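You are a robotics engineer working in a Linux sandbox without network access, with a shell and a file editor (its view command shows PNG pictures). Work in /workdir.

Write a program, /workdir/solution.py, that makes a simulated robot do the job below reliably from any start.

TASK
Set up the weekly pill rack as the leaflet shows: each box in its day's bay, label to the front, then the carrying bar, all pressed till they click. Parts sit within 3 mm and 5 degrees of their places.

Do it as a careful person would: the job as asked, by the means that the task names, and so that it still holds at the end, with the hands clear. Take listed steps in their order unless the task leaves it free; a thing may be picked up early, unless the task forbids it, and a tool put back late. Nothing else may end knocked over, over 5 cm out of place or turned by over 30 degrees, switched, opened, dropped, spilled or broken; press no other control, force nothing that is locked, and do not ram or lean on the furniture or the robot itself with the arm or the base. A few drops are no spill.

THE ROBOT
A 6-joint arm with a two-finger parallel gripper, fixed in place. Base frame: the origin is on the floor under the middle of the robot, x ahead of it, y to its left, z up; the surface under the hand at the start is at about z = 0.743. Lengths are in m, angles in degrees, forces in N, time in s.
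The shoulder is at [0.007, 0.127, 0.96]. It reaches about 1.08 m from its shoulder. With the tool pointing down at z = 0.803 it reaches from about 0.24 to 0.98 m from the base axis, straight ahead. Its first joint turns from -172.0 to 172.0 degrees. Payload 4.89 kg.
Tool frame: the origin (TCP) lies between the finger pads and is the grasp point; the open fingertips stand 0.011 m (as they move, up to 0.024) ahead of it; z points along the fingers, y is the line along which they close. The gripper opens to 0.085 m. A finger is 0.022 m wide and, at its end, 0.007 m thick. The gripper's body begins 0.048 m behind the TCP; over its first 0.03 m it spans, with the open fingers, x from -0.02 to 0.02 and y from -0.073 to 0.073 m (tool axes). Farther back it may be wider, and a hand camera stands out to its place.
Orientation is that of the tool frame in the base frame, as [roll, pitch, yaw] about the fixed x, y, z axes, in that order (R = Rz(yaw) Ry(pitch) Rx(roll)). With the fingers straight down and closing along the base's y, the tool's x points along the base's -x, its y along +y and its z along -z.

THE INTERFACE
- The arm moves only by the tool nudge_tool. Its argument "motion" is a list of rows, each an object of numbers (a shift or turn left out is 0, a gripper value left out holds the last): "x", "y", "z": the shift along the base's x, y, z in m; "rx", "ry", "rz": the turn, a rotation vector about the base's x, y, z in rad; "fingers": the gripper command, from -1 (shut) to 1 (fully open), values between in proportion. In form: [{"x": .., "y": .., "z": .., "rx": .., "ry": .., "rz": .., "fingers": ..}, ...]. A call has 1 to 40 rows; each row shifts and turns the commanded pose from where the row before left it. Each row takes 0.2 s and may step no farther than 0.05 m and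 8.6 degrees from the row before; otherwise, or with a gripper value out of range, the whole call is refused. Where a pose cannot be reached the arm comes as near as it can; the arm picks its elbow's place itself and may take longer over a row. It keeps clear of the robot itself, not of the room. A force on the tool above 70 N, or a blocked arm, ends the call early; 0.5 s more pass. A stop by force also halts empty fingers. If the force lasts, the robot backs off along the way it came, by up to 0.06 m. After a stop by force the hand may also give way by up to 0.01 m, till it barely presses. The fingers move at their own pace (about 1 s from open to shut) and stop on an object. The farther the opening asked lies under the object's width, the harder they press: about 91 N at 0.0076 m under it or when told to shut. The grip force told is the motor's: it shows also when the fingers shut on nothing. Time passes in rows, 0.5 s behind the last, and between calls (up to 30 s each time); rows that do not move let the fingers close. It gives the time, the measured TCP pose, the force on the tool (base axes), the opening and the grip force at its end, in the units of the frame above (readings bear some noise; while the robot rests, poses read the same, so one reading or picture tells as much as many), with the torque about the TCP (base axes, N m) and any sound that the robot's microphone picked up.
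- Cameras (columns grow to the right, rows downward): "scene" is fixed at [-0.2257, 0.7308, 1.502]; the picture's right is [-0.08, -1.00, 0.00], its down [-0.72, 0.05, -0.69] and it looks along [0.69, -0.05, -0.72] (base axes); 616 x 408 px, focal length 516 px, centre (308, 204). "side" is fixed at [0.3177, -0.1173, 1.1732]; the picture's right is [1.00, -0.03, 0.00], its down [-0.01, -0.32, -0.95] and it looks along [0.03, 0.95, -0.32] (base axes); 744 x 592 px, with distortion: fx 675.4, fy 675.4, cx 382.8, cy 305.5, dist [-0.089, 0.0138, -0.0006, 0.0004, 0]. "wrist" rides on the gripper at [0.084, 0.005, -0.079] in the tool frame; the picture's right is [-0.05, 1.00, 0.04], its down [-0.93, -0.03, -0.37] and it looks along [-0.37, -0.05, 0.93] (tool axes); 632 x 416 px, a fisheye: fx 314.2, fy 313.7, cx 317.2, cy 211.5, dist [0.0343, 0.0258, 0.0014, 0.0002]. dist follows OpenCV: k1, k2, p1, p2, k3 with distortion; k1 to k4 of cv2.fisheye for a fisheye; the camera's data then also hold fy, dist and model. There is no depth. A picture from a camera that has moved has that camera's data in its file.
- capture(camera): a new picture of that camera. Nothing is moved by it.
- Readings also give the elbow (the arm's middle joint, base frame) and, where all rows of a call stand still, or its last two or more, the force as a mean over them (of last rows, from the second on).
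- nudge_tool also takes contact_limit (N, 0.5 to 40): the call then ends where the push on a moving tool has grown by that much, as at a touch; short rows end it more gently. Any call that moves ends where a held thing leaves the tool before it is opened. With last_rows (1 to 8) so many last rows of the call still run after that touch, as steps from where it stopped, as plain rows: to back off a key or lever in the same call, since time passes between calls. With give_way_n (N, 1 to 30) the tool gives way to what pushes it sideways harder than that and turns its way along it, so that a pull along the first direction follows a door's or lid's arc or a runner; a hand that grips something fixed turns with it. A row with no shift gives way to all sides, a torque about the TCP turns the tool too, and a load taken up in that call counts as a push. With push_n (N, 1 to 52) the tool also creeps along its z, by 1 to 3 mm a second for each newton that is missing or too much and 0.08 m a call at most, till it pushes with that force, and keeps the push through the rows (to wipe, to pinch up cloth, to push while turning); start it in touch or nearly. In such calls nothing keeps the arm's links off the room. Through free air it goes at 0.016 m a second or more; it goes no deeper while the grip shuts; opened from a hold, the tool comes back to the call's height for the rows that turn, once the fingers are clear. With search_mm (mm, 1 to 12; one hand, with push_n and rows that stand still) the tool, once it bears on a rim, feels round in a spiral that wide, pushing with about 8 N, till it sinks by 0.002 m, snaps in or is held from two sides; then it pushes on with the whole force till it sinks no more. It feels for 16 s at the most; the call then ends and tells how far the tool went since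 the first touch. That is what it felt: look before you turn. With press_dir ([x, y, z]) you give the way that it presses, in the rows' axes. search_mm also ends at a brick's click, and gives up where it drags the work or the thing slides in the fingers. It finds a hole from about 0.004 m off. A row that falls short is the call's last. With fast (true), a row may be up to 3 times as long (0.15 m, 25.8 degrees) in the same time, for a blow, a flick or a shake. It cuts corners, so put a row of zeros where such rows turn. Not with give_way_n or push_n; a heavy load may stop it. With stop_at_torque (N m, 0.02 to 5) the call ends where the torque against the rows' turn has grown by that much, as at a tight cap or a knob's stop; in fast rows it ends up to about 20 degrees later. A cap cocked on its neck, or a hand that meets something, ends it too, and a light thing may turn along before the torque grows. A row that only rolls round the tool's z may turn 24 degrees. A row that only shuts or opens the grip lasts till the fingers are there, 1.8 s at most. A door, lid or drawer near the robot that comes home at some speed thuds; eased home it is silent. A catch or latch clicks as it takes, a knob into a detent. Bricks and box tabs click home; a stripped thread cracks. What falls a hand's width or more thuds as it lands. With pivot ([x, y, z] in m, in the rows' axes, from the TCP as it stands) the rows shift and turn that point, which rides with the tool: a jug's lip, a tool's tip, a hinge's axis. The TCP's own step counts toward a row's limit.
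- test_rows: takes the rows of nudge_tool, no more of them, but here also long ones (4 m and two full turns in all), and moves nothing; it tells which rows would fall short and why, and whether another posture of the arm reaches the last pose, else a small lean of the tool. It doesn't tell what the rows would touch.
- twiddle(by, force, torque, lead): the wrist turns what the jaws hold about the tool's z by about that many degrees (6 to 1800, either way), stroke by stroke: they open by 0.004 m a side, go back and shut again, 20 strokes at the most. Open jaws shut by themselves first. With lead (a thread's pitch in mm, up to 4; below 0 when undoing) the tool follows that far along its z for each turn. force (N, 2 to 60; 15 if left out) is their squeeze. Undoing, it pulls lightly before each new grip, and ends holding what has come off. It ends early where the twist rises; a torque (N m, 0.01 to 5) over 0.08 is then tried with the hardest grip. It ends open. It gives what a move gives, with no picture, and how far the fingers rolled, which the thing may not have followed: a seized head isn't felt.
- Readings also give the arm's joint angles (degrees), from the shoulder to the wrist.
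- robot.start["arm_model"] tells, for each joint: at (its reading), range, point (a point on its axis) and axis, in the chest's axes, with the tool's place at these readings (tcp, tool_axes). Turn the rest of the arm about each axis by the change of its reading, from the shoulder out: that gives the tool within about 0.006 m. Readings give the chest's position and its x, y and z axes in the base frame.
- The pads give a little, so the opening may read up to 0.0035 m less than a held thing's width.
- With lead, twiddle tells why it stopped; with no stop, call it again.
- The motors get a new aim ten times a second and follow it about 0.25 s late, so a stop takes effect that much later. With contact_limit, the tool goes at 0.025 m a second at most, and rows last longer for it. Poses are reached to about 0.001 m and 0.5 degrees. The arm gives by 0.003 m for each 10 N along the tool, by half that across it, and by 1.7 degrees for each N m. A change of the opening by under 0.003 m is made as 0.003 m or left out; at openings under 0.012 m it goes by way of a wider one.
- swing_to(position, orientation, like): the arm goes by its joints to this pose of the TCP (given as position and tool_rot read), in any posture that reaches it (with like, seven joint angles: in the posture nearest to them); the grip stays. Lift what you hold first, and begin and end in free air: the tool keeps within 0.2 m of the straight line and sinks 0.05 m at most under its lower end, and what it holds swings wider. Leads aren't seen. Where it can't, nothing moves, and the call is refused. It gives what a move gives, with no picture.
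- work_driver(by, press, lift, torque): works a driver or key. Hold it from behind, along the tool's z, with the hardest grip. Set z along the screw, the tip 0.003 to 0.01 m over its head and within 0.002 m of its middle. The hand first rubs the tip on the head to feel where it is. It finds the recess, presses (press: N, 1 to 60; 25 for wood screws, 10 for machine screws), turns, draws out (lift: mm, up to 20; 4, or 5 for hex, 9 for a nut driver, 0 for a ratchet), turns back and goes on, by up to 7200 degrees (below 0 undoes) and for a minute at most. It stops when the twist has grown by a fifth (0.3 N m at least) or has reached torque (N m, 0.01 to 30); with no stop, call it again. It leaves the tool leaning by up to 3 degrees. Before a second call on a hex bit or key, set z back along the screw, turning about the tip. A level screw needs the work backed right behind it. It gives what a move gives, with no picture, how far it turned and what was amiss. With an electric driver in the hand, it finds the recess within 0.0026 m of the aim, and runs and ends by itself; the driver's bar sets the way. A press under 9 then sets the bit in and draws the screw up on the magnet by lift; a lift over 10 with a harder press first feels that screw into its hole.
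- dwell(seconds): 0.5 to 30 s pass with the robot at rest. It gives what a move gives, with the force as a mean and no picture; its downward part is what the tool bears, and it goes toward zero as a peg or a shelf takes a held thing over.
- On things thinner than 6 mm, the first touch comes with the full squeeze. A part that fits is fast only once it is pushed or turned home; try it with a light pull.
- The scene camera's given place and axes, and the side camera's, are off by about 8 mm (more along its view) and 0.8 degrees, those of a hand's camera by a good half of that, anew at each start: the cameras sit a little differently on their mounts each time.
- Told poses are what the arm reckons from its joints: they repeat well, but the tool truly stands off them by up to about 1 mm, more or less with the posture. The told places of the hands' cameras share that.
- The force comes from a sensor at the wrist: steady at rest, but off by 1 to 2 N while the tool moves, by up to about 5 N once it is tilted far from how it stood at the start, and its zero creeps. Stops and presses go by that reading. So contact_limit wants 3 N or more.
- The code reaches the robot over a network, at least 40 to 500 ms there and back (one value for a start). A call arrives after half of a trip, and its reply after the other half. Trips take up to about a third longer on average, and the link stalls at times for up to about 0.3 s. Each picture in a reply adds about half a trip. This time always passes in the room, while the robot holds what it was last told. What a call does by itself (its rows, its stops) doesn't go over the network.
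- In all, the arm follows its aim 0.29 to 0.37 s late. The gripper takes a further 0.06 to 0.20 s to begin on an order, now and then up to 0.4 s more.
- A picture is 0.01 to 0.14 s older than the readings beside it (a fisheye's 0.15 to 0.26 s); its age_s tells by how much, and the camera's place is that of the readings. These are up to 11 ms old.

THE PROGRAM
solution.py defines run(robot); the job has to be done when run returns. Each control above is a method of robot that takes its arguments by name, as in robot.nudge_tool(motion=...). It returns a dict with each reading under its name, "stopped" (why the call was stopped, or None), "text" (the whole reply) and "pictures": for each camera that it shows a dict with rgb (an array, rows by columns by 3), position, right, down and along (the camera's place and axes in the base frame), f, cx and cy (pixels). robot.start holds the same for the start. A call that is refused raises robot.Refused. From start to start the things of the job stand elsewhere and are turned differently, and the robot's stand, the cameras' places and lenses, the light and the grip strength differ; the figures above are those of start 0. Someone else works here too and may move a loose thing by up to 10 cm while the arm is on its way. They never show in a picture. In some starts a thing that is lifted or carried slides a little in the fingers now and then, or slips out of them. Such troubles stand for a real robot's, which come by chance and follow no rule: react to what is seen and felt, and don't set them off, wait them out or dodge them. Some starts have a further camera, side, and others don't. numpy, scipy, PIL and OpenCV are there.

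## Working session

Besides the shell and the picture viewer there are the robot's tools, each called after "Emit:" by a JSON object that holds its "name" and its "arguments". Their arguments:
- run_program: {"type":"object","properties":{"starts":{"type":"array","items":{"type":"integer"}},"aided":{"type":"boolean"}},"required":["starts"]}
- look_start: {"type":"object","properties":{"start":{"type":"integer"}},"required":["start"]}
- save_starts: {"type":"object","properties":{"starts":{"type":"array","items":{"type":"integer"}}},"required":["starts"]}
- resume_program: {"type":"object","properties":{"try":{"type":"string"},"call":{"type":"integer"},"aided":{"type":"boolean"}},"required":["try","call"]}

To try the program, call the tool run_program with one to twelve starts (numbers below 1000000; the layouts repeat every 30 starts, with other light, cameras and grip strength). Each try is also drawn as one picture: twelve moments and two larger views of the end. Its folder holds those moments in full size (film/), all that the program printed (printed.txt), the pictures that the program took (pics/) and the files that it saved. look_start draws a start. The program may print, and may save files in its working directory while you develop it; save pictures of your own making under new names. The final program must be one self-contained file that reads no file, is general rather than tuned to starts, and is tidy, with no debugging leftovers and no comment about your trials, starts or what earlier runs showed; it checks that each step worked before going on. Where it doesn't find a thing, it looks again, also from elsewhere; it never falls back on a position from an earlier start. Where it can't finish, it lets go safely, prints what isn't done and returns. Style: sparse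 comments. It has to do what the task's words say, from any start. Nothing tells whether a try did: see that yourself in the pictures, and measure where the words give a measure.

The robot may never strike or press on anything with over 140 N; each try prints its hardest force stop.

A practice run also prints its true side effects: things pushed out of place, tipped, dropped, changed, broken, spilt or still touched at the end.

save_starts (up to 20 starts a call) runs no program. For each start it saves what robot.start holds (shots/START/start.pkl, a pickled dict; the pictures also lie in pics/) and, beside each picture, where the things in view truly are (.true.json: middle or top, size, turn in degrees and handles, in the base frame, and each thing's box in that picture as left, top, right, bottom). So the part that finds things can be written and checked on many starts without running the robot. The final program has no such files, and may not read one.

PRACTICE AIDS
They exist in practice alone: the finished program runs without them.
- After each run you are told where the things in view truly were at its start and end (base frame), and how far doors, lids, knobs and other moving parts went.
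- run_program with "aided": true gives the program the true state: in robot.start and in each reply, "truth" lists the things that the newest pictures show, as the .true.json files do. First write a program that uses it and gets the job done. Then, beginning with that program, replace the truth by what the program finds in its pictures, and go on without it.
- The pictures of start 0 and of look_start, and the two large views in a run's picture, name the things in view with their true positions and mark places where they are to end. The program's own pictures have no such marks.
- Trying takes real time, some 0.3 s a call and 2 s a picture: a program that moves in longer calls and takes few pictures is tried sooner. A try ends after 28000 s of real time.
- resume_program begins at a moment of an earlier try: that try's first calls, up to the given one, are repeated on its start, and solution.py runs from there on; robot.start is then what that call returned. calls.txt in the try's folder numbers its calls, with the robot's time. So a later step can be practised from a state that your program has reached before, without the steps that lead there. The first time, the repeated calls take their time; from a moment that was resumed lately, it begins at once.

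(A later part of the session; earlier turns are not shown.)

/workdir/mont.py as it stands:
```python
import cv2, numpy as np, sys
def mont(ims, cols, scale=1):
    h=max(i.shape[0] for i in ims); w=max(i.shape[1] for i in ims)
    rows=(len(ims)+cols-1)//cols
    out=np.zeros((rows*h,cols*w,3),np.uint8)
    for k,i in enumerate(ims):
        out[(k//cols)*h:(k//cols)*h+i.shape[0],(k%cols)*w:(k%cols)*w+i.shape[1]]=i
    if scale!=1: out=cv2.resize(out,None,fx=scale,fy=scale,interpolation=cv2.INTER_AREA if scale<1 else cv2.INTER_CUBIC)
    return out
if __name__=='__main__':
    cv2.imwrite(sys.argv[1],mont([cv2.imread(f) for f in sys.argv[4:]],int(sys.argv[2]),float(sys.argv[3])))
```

View /workdir/tmp/a.png

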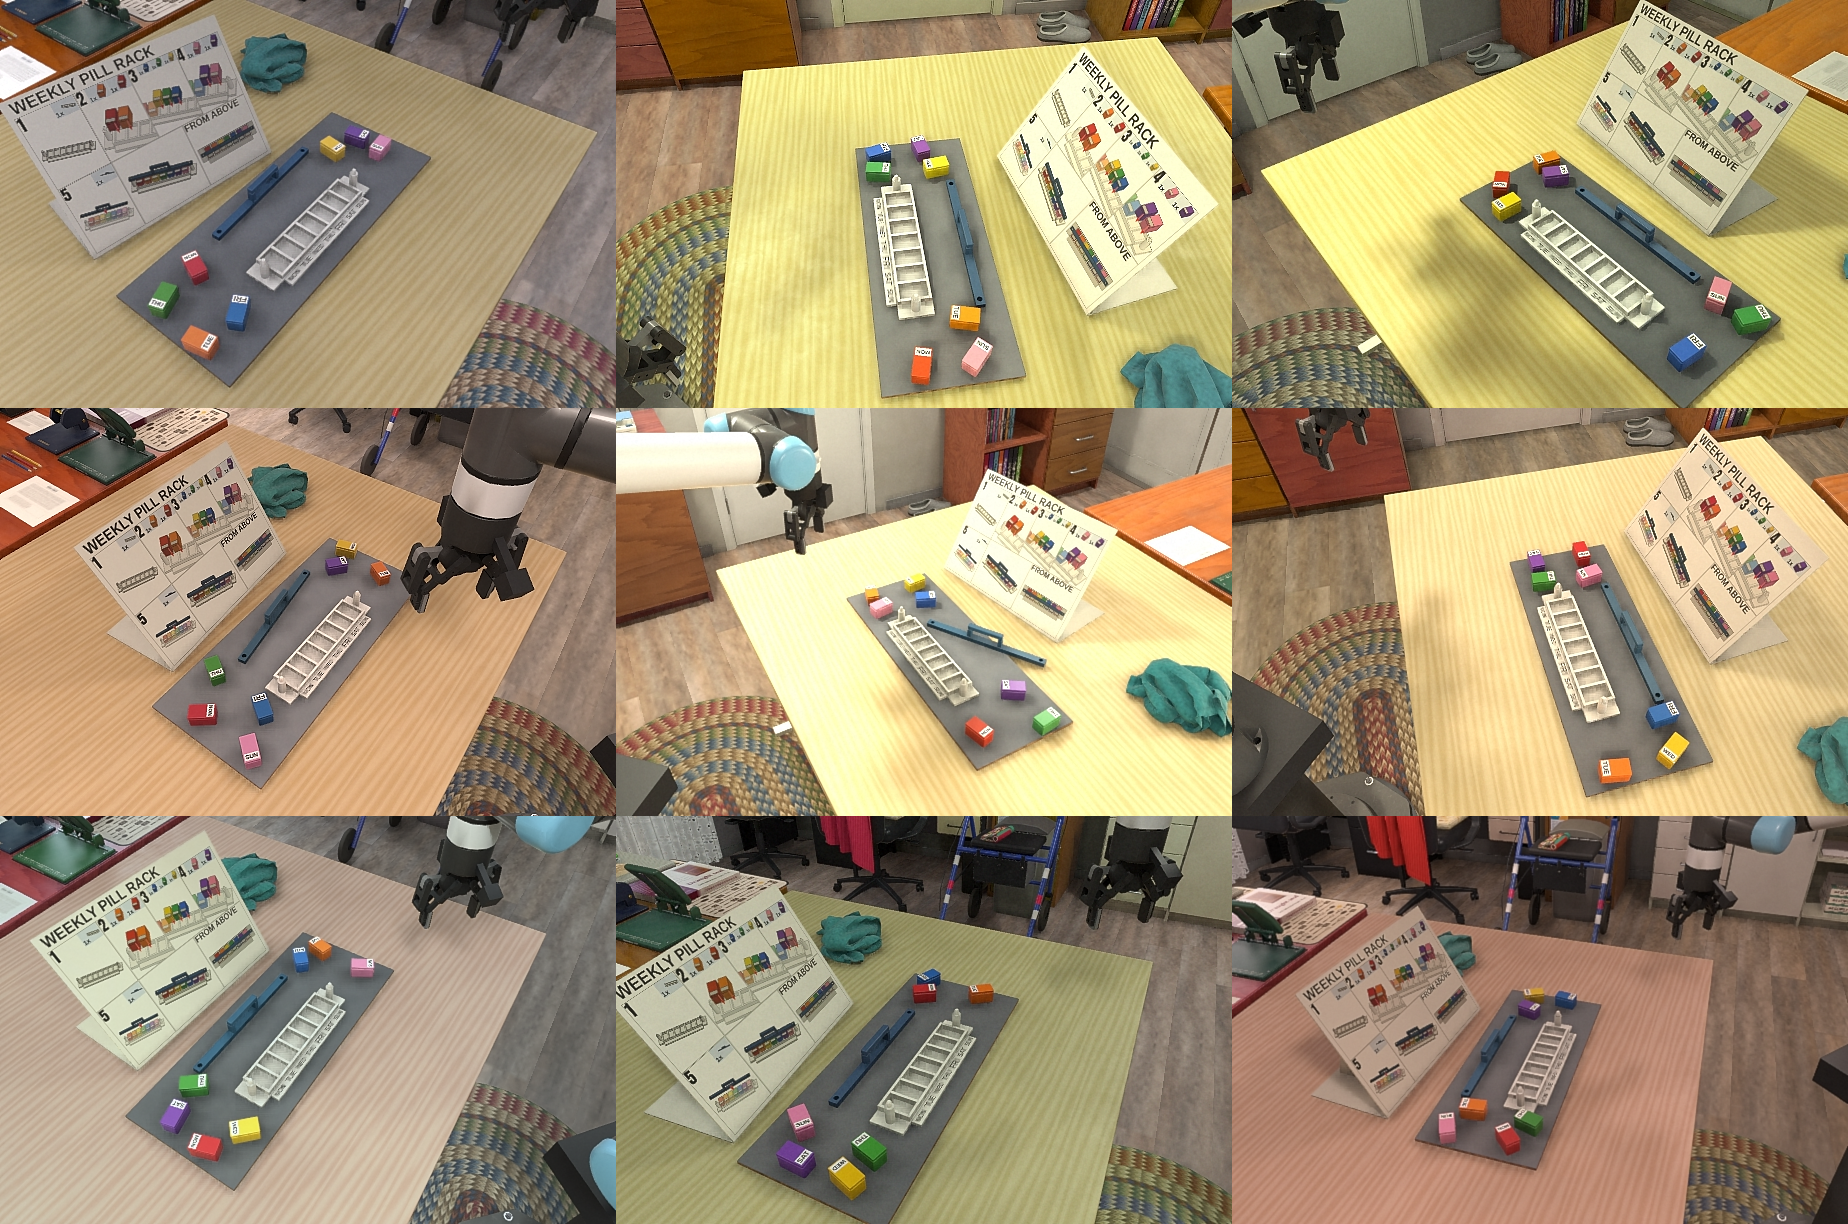

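```bash
cd /workdir; python3 mont.py tmp/a.png 3 1 $(for i in 9 10 11 12 13 14 15 16 17; do echo shots/$i/pics/000_scene.png; done); python3 mont.py tmp/b.png 3 1 $(for i in 18 19 20 21 22 23 24 25 26 27 28 29; do echo shots/$i/pics/000_scene.png; done); python3 -c "
import json
for s in (3,4,13):
  for x in json.load(open(f'shots/{s}/pics/000_scene.true.json'))['things'][6:]: print(x)
"
```

```text
{'name': 'sunday pill box', 'centre': [0.32, 0.714, 0.754], 'size': [0.028, 0.049, 0.031], 'yaw': -89.0, 'tilt': 0, 'foot_top_z': [0.739, 0.77], 'box': [239, 325, 262, 361]}
{'name': 'carrying bar', 'centre': [0.626, 0.594, 0.761], 'size': [0.295, 0.017, 0.044], 'yaw': 137.0, 'tilt': 0, 'foot_top_z': [0.739, 0.782], 'box': [238, 161, 310, 256]}
{'name': 'weighted week rack', 'centre': [0.507, 0.519, 0.765], 'size': [0.302, 0.081, 0.052], 'yaw': -51.0, 'tilt': 0, 'foot_top_z': [0.739, 0.791], 'box': [265, 183, 371, 297]}
{'name': 'grey project board', 'centre': [0.553, 0.555, 0.735], 'size': [0.612, 0.269, 0.008], 'yaw': -51.0, 'tilt': 0, 'foot_top_z': [0.731, 0.739], 'box': [152, 130, 411, 382]}
{'name': 'sunday pill box', 'centre': [0.361, 0.72, 0.756], 'size': [0.03, 0.051, 0.032], 'yaw': 142.0, 'tilt': 0, 'foot_top_z': [0.74, 0.773], 'box': [254, 189, 277, 211]}
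{'name': 'carrying bar', 'centre': [0.638, 0.674, 0.763], 'size': [0.306, 0.018, 0.045], 'yaw': -13.0, 'tilt': 0, 'foot_top_z': [0.74, 0.785], 'box': [311, 211, 431, 260]}
{'name': 'weighted week rack', 'centre': [0.517, 0.585, 0.767], 'size': [0.314, 0.084, 0.054], 'yaw': -45.0, 'tilt': 0, 'foot_top_z': [0.74, 0.794], 'box': [270, 198, 363, 298]}
{'name': 'grey project board', 'centre': [0.555, 0.622, 0.736], 'size': [0.625, 0.242, 0.009], 'yaw': -45.0, 'tilt': 0, 'foot_top_z': [0.731, 0.74], 'box': [230, 165, 457, 363]}
{'name': 'sunday pill box', 'centre': [0.734, 0.404, 0.768], 'size': [0.029, 0.051, 0.032], 'yaw': 115.0, 'tilt': 0, 'foot_top_z': [0.752, 0.784], 'box': [430, 292, 467, 323]}
{'name': 'carrying bar', 'centre': [0.552, 0.592, 0.775], 'size': [0.303, 0.018, 0.045], 'yaw': -49.0, 'tilt': 0, 'foot_top_z': [0.752, 0.797], 'box': [304, 184, 402, 278]}
{'name': 'weighted week rack', 'centre': [0.455, 0.504, 0.779], 'size': [0.31, 0.083, 0.054], 'yaw': -46.0, 'tilt': 0, 'foot_top_z': [0.752, 0.806], 'box': [242, 193, 364, 314]}
{'name': 'grey project board', 'centre': [0.497, 0.545, 0.748], 'size': [0.575, 0.27, 0.008], 'yaw': -46.0, 'tilt': 0, 'foot_top_z': [0.744, 0.752], 'box': [190, 152, 480, 391]}
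```

View /workdir/tmp/a.png

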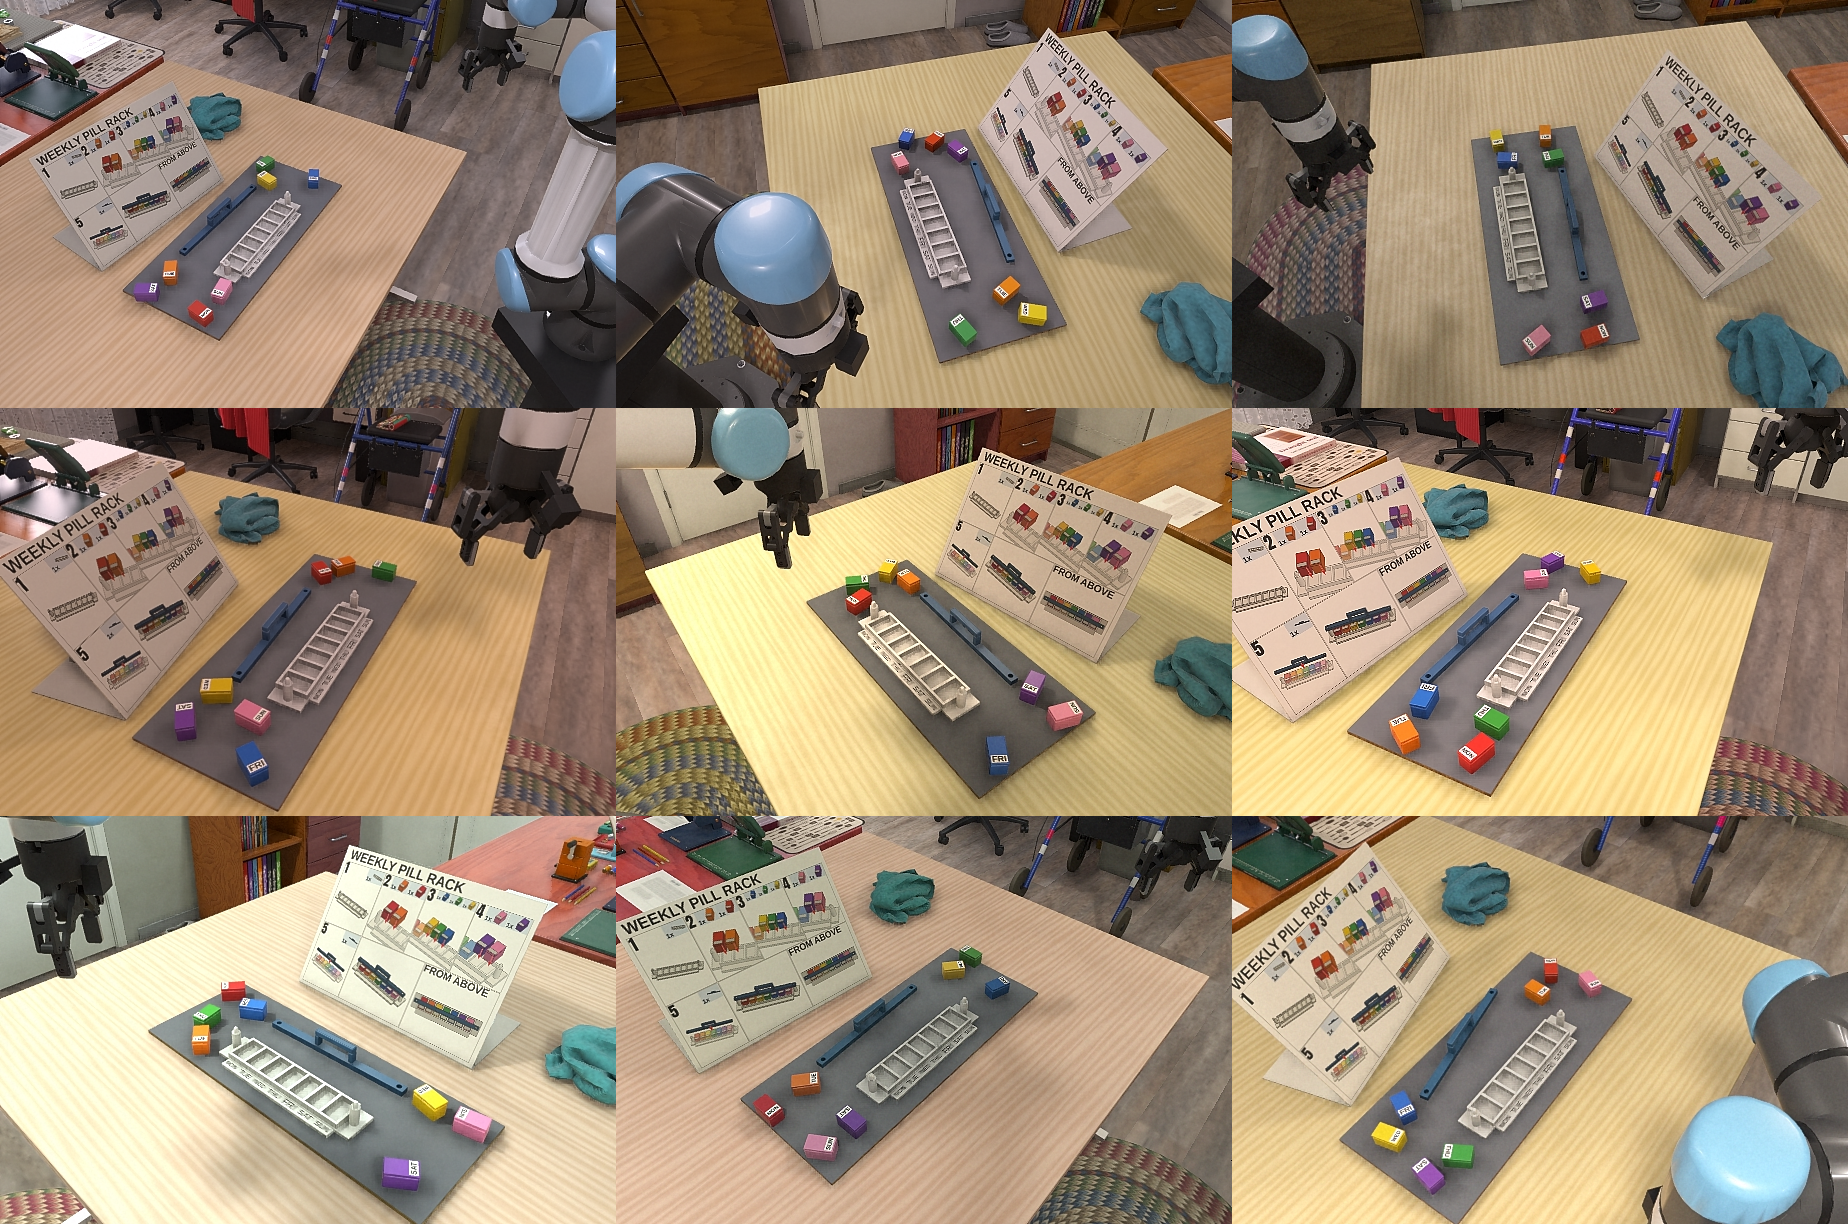

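View /workdir/tmp/b.png

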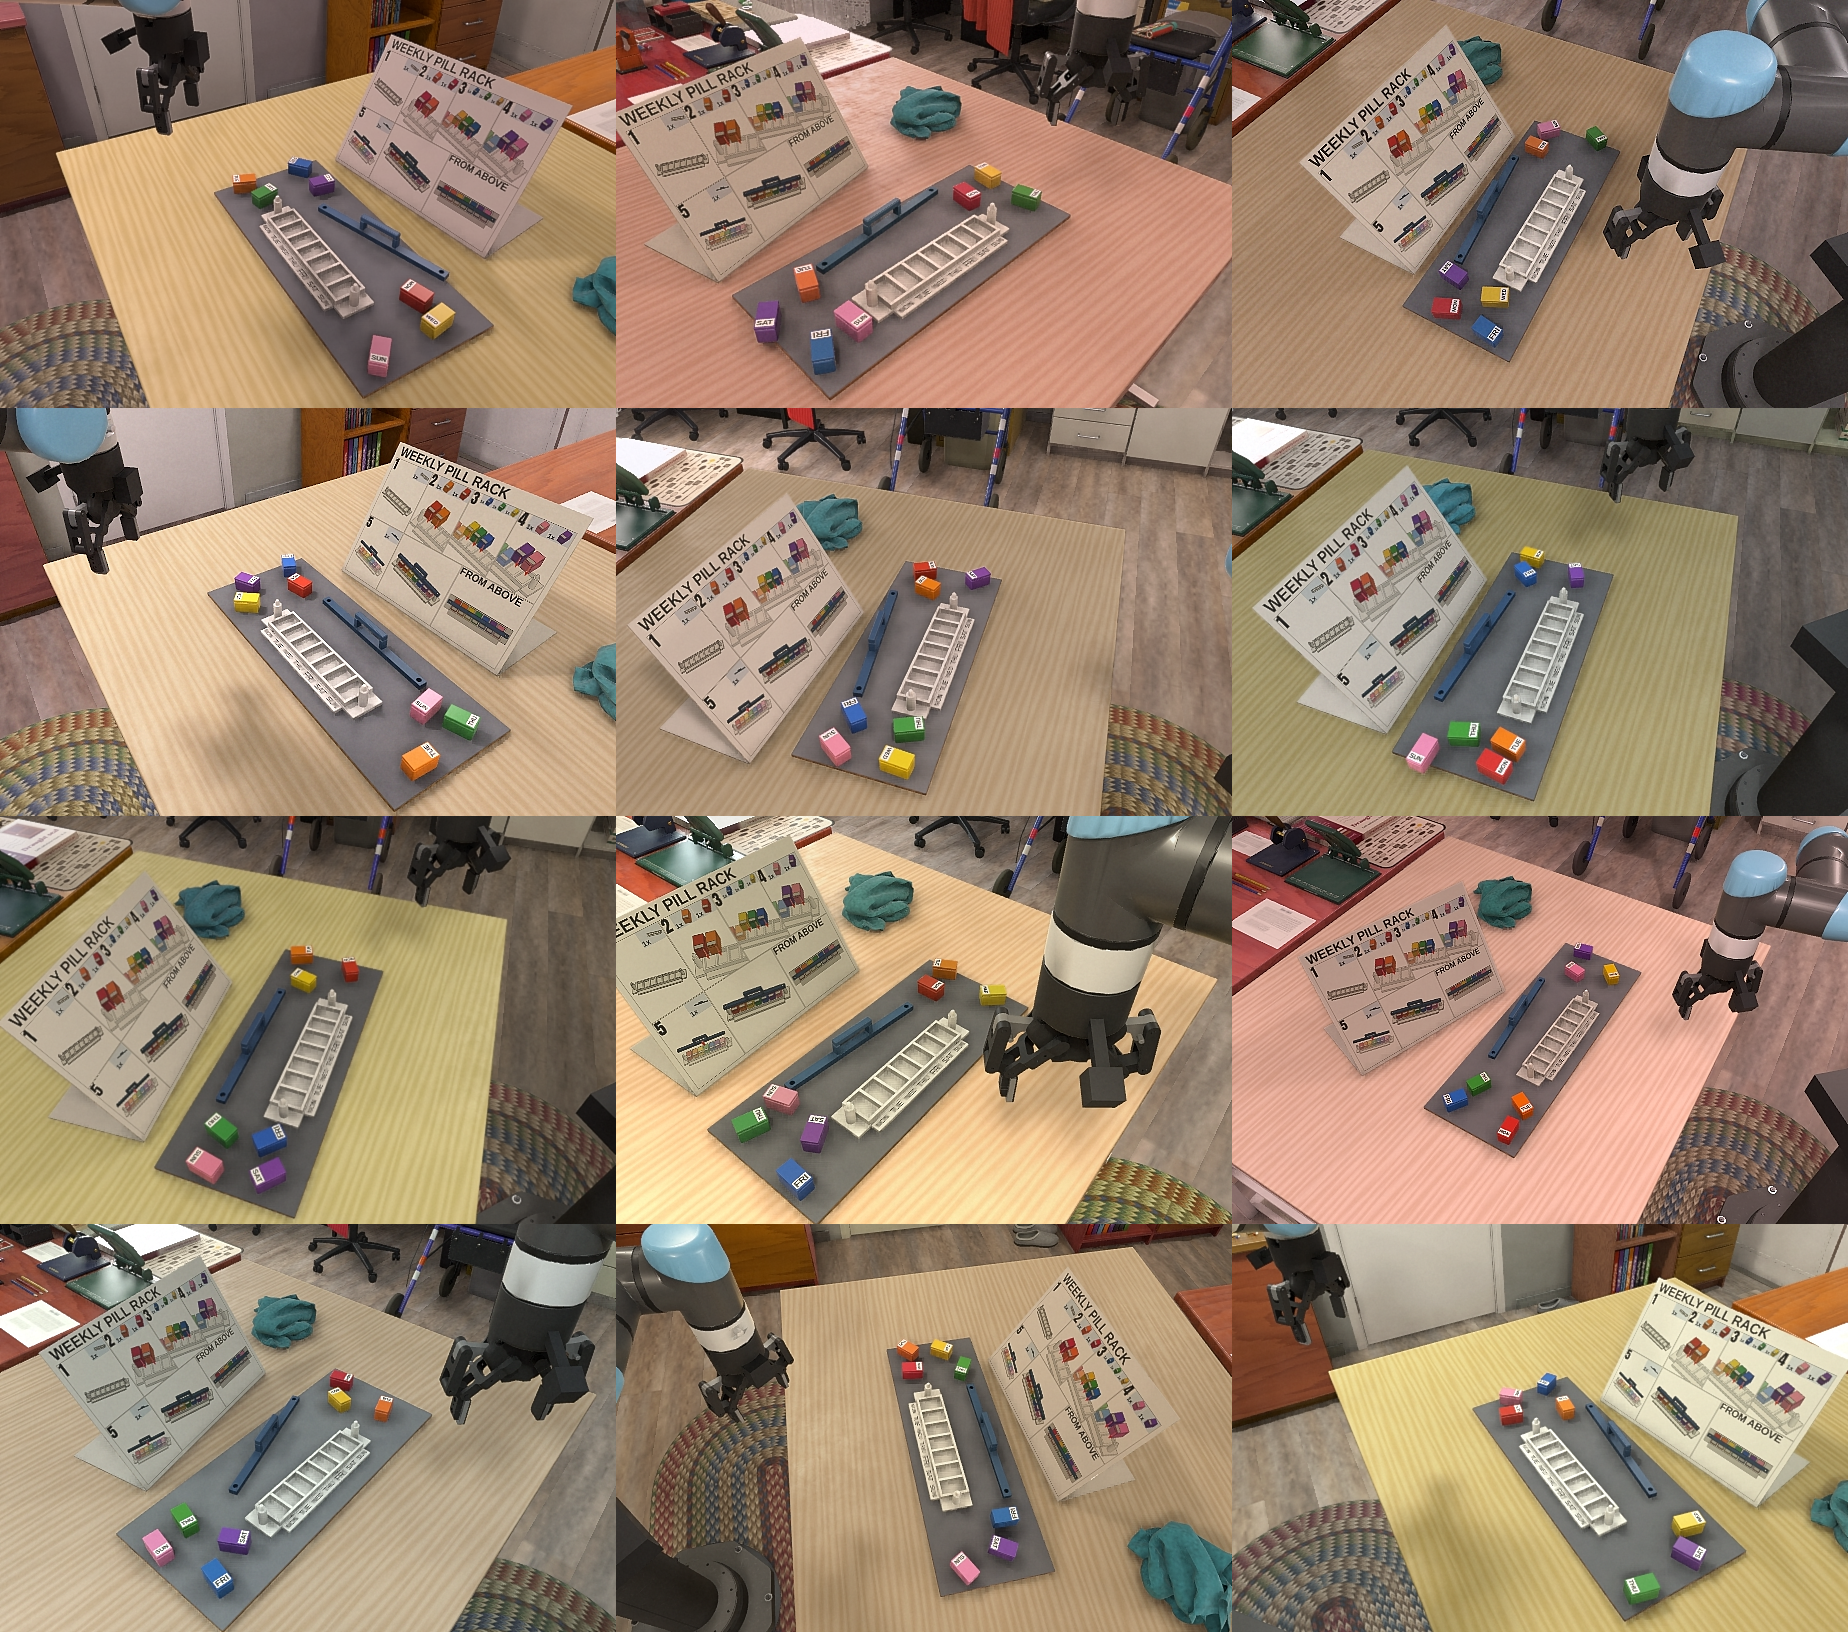

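```bash
cd /workdir; cat > base.py <<'E'
import pickle
import numpy as np
import cv2
from scipy.spatial.transform import Rotation as Rot


def down(heading, lean=0.0):
    """Fingers down, the hand camera looking along the heading (rad)."""
    return Rot.from_euler('z', heading) * Rot.from_euler('y', np.pi - lean)


class Arm:
    def __init__(self, robot):
        self.robot = robot
        self.take(robot.start)

    def take(self, r):
        self.r = r
        self.p = np.array(r['position'], float)
        self.R = Rot.from_euler('xyz', r['tool_rot'], degrees=True)
        return r

    def move(self, p, R=None, step=0.04, fingers=None, **kw):
        R = self.R if R is None else R
        d = np.array(p) - self.p
        w = (R * self.R.inv()).as_rotvec()
        n = int(max(1, np.ceil(np.linalg.norm(d) / step), np.ceil(np.linalg.norm(w) / 0.14)))
        row = dict(zip(('x', 'y', 'z', 'rx', 'ry', 'rz'), map(float, np.r_[d, w] / n)))
        if fingers is not None:
            row['fingers'] = fingers
        return self.take(self.robot.nudge_tool(motion=[row] * n + [{}] * 2, **kw))
E
cat base.py - > solution.py <<'E'

def run(robot):
    a = Arm(robot)
    T = {t['name']: t for t in robot.start['truth']}
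    print(robot.start['truth'])
    rack = T['weighted week rack']
    c = np.array(rack['centre']); yaw = np.radians(rack['yaw']); z0 = rack['foot_top_z'][0]
    ux = np.array([np.cos(yaw), np.sin(yaw), 0]); uy = np.array([-np.sin(yaw), np.cos(yaw), 0]); uz = np.array([0, 0, 1.])
    c[2] = z0
    out = []
    def shot(p, R):
        r = a.move(p, R)
        print(r['text'], list(r.keys()), list(r['pictures']))
        r = robot.capture(camera='wrist')
        print(r['text'])
        out.append(r)
    h = yaw + np.pi / 2
    shot(c + 0.05 * uy + 0.28 * uz, down(h))
    shot(c + 0.10 * uy + 0.2 * uz, down(h, 0.7))
    shot(c + 0.12 * uy + 0.2 * uz - 0.08 * ux, down(h, 0.7))
    shot(c + 0.12 * uy + 0.2 * uz + 0.08 * ux, down(h, 0.7))
    shot(c + 0.14 * uy + 0.1 * uz + 0.08 * ux, down(h, 0.6))
    shot(c + 0.14 * uy + 0.1 * uz - 0.06 * ux, down(h, 0.6))
    shot(c + 0.04 * uy + 0.13 * uz, down(h))
    shot(c + 0.04 * uy + 0.08 * uz - 0.1 * ux, down(h))
    shot(c + 0.04 * uy + 0.08 * uz + 0.1 * ux, down(h))
    shot(c - 0.04 * uy + 0.04 * uz + 0.1 * ux, down(h)) if False else None
    shot(c - 0.07 * uy + 0.08 * uz + 0.1 * ux, down(h, 0.6))
    shot(c - 0.07 * uy + 0.08 * uz, down(h, 0.6))
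    shot(c - 0.07 * uy + 0.08 * uz - 0.1 * ux, down(h, 0.6))
    shot(c + 0.08 * uz - 0.1 * ux, down(h + np.pi / 2))
    shot(c + 0.08 * uz - 0.16 * ux, down(h + np.pi / 2))
    shot(c + 0.08 * uz + 0.13 * uy, down(h))
    shot(c + 0.08 * uz + 0.13 * uy - 0.12 * ux, down(h))
    b = np.array(T['monday pill box']['centre'])
    shot(b + 0.05 * uz + 0.03 * uy, down(h))
    shot(b + 0.05 * uz - 0.03 * ux, down(h + np.pi / 2))
    pickle.dump(out, open('shots.pkl', 'wb'))
E
```

```text
(no output)
```

Emit:
{"name": "run_program", "arguments": {"starts": [3], "aided": true}}

```text
start 3: the program ran to its end; ended at 43 s after 36 calls; force stops 0; side effects: none; picture: runs/003_start3/film.png
truly, at the start (base frame, m): monday pill box middle [0.413, 0.785, 0.754], turned -13.0 degrees; tuesday pill box middle [0.671, 0.332, 0.754], turned -84.0 degrees; wednesday pill box middle [0.774, 0.38, 0.754], turned -36.0 degrees; thursday pill box middle [0.503, 0.749, 0.754], turned -82.0 degrees; friday pill box middle [0.395, 0.677, 0.754], turned 95.0 degrees; saturday pill box middle [0.724, 0.423, 0.754], turned -2.0 degrees; sunday pill box middle [0.32, 0.714, 0.754], turned -89.0 degrees; carrying bar middle [0.626, 0.594, 0.761], turned 137.0 degrees; weighted week rack middle [0.507, 0.519, 0.765], turned -51.0 degrees; grey project board middle [0.553, 0.555, 0.735], turned -51.0 degrees
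truly, at the end (base frame, m): monday pill box middle [0.413, 0.785, 0.754], turned -13.0 degrees; tuesday pill box middle [0.671, 0.332, 0.754], turned -84.0 degrees; wednesday pill box middle [0.774, 0.38, 0.754], turned -36.0 degrees; thursday pill box middle [0.503, 0.749, 0.754], turned -82.0 degrees; friday pill box middle [0.395, 0.677, 0.754], turned 95.0 degrees; saturday pill box middle [0.724, 0.423, 0.754], turned -2.0 degrees; sunday pill box middle [0.32, 0.714, 0.754], turned -89.0 degrees; carrying bar middle [0.626, 0.594, 0.761], turned 137.0 degrees; grey project board middle [0.553, 0.555, 0.735], turned -51.0 degrees; weighted week rack middle [0.507, 0.519, 0.765], turned -51.0 degrees; pill rack leaflet middle [0.75, 0.742, 0.864], turned -47.0 degrees
t the tool's z of: [170.0, -170.0]
chest position: [-0.0002, -0.0001, 0.9599]
chest axes: [[1.0, 0.0, 0.0], [0.0, 1.0, 0.0], [0.0, 0.0, 1.0]] ['stopped', 'text', 'time', 'position', 'tool_rot', 'force', 'mean force', 'moment', 'gripper_width', 'grasp_force', 'joint angles', 'elbow', "joints allow a turn about the tool's z of", 'chest position', 'chest axes', 'truth', 'pictures'] []
taken
time: 36.9
position: [0.533, 0.6943, 0.8188]
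tool_rot: [-179.9, 0.3, -141.3]
force: [0.6, -0.5, 0.3]
mean force: [0.35, 0.04, 0.14]
moment: [0.1, 0.09, 0.01]
gripper_width: 0.0853
grasp_force: 0.1
joint angles: [46.6, 57.3, 0.0, 51.9, 109.6, 90.1, 7.8]
elbow: [0.301, 0.2651, 1.189]
joints allow a turn about the tool's z of: [160.0, -180.0]
chest position: [-0.0002, -0.0001, 0.9599]
chest axes: [[1.0, 0.0001, 0.0], [-0.0001, 1.0, 0.0], [0.0, 0.0, 1.0]] ['stopped', 'text', 'time', 'position', 'tool_rot', 'force', 'mean force', 'moment', 'gripper_width', 'grasp_force', 'joint angles', 'elbow', "joints allow a turn about the tool's z of", 'chest position', 'chest axes', 'truth', 'pictures'] []
taken
time: 39.1
position: [0.4357, 0.8032, 0.8038]
tool_rot: [179.9, -0.1, -140.8]
force: [0.6, -0.2, 0.4]
mean force: [0.25, 0.08, 0.32]
moment: [0.05, 0.1, 0.01]
gripper_width: 0.0853
grasp_force: 0.2
joint angles: [56.2, 67.5, 0.0, 33.8, 101.2, 89.9, 17.0]
elbow: [0.2722, 0.3299, 1.1232]
joints allow a turn about the tool's z of: [150.0, -190.0]
chest position: [-0.0002, -0.0001, 0.9599]
chest axes: [[1.0, 0.0, 0.0], [0.0, 1.0, 0.0], [0.0, 0.0, 1.0]] ['stopped', 'text', 'time', 'position', 'tool_rot', 'force', 'mean force', 'moment', 'gripper_width', 'grasp_force', 'joint angles', 'elbow', "joints allow a turn about the tool's z of", 'chest position', 'chest axes', 'truth', 'pictures'] []
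taken
time: 42.8
position: [0.3949, 0.8083, 0.8041]
tool_rot: [179.8, 0.1, -51.0]
force: [1.0, -0.4, 0.1]
mean force: [0.62, -0.32, 0.25]
moment: [0.09, 0.15, 0.01]
gripper_width: 0.0853
grasp_force: 0.1
joint angles: [58.7, 64.8, 0.0, 39.1, 103.8, 89.9, -70.4]
elbow: [0.2541, 0.332, 1.1409]
joints allow a turn about the tool's z of: [240.0, -100.0]
chest position: [-0.0002, -0.0001, 0.9599]
chest axes: [[1.0, 0.0, 0.0], [0.0, 1.0, 0.0], [0.0, 0.0, 1.0]] ['stopped', 'text', 'time', 'position', 'tool_rot', 'force', 'mean force', 'moment', 'gripper_width', 'grasp_force', 'joint angles', 'elbow', "joints allow a turn about the tool's z of", 'chest position', 'chest axes', 'truth', 'pictures'] []
taken
```

```bash
cd /workdir; ls runs/003_start3 runs/003_start3/pics | head -70; head -c 3500 runs/003_start3/printed.txt; python3 mont.py tmp/a.png 2 1.5 $(ls runs/003_start3/pics/*wrist.png | sed -n 1,6p);  python3 mont.py tmp/b.png 2 1.5 $(ls runs/003_start3/pics/*wrist.png | sed -n 7,12p); python3 mont.py tmp/c.png 2 1.5 $(ls runs/003_start3/pics/*wrist.png | sed -n 13,20p)
```

```text
runs/003_start3:
calls.txt
film
film.png
pics
printed.txt
shots.pkl
solution.py

runs/003_start3/pics:
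000_scene.json
000_scene.png
000_side.json
000_side.png
000_wrist.json
000_wrist.png
002_wrist.json
002_wrist.png
005_wrist.json
005_wrist.png
007_wrist.json
007_wrist.png
009_wrist.json
009_wrist.png
012_wrist.json
012_wrist.png
014_wrist.json
014_wrist.png
016_wrist.json
016_wrist.png
019_wrist.json
019_wrist.png
021_wrist.json
021_wrist.png
023_wrist.json
023_wrist.png
026_wrist.json
026_wrist.png
028_wrist.json
028_wrist.png
031_wrist.json
031_wrist.png
033_wrist.json
033_wrist.png
036_wrist.json
036_wrist.png
038_wrist.json
038_wrist.png
040_wrist.json
040_wrist.png
043_wrist.json
043_wrist.png
[{'name': 'monday pill box', 'centre': [0.413, 0.785, 0.754], 'size': [0.028, 0.049, 0.031], 'yaw': -13.0, 'tilt': 0, 'foot_top_z': [0.739, 0.77]}, {'name': 'tuesday pill box', 'centre': [0.671, 0.332, 0.754], 'size': [0.028, 0.049, 0.031], 'yaw': -84.0, 'tilt': 0, 'foot_top_z': [0.739, 0.77]}, {'name': 'wednesday pill box', 'centre': [0.774, 0.38, 0.754], 'size': [0.028, 0.049, 0.031], 'yaw': -36.0, 'tilt': 0, 'foot_top_z': [0.739, 0.77]}, {'name': 'thursday pill box', 'centre': [0.503, 0.749, 0.754], 'size': [0.028, 0.049, 0.031], 'yaw': -82.0, 'tilt': 0, 'foot_top_z': [0.739, 0.77]}, {'name': 'friday pill box', 'centre': [0.395, 0.677, 0.754], 'size': [0.028, 0.049, 0.031], 'yaw': 95.0, 'tilt': 0, 'foot_top_z': [0.739, 0.77]}, {'name': 'saturday pill box', 'centre': [0.724, 0.423, 0.754], 'size': [0.028, 0.049, 0.031], 'yaw': -2.0, 'tilt': 0, 'foot_top_z': [0.739, 0.77]}, {'name': 'sunday pill box', 'centre': [0.32, 0.714, 0.754], 'size': [0.028, 0.049, 0.031], 'yaw': -89.0, 'tilt': 0, 'foot_top_z': [0.739, 0.77]}, {'name': 'carrying bar', 'centre': [0.626, 0.594, 0.761], 'size': [0.295, 0.017, 0.044], 'yaw': 137.0, 'tilt': 0, 'foot_top_z': [0.739, 0.782]}, {'name': 'weighted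 week rack', 'centre': [0.507, 0.519, 0.765], 'size': [0.302, 0.081, 0.052], 'yaw': -51.0, 'tilt': 0, 'foot_top_z': [0.739, 0.791]}, {'name': 'grey project board', 'centre': [0.553, 0.555, 0.735], 'size': [0.612, 0.269, 0.008], 'yaw': -51.0, 'tilt': 0, 'foot_top_z': [0.731, 0.739]}]
time: 2.7
position: [0.5462, 0.5506, 1.019]
tool_rot: [-179.8, -0.2, -140.8]
force: [0.0, 0.3, 0.6]
mean force: [0.39, 0.24, 0.37]
moment: [-0.03, 0.04, 0.01]
gripper_width: 0.0853
grasp_force: 0.0
joint angles: [38.1, 33.5, 0.0, 64.2, 97.6, 90.2, -1.1]
elbow: [0.24, 0.15, 1.314]
joints allow a turn about the tool's z of: [170.0, -170.0]
chest position: [-0.0002, -0.0001, 0.9599]
chest axes: [[1.0, 0.0, 0.0], [0.0, 1.0, 0.0], [0.0, 0.0, 1.0]] ['stopped', 'text', 'time', 'position', 'tool_rot', 'force', 'mean force', 'moment', 'gripper_width', 'grasp_force', 'joint angles', 'elbow', "joints allow a turn about the tool's z of", 'chest position', 'chest axes', 'truth', 'pictures'] []
taken
time: 5.2
position: [0.5846, 0.5821, 0.9391]
tool_rot: [179.6, 40.1, -141.3]
force: [-0.1, 0.7, 1.3]
mean force: [-0.09, 0.58, 1.54]
moment: [-0.13, 0.11, -0.03]
gripper_width: 0.0853
grasp_force: 0.1
joint angles: [37.8, 34.1, 0.0, 95.8, 170.0, 89.1, -0.7]
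elbow: [0.2439, 0.152, 1.312]
joints allow a turn about the tool's z of: [170.0, -170.0]
chest position: [-0.0002, -0.0001, 0.9599]
chest axes: [[1.0, 0.0, 0.0], [0.0, 1.0, 0.0], [0.0, 0.0, 1.0]] ['stopped', 'text', 'time', 'position', 'tool_rot', 'force', 'mean force', 'moment', 'gripper_width', 'grasp_force', 'joint angles', 'elbow', "joints allow a turn about the tool's z of", 'chest position', 'chest axes', 'truth', 'pictures'] []
taken
time: 7.2
position: [0.5494, 0.657, 0.9395]
tool_rot: [-179.9, 40.3, -140.9]
force: [-0.4, 0.3, 0.8]
mean force: [-0.11, 0.53, 1.03]
moment: [-0.07, 0.05, -0.02]
gripper_width: 0.0853
grasp_force: 0.0
joint angles: [45.1, 38.4, 0.0, 88.2, 166.7, 94.0, 4.6]
elbow: [0.2411, 0.1921, 1.2932]
joints allow a turn about the tool's z of: [170.0, -180.0]
chest position: [-0.0002, -0.0001, 0.9599]
chest axes: [[1.0, 0.0, 0.0], [0.0, 1.0, 0.0], [0.0, 0.0, 1.0]] ['stopped', 'text', 'time', 'position', 'tool_rot', 'force', 'mean force', 'moment', 'gripper_width', 'grasp_force', 'joint angles', 'elbow', "joints allow a turn ab
```

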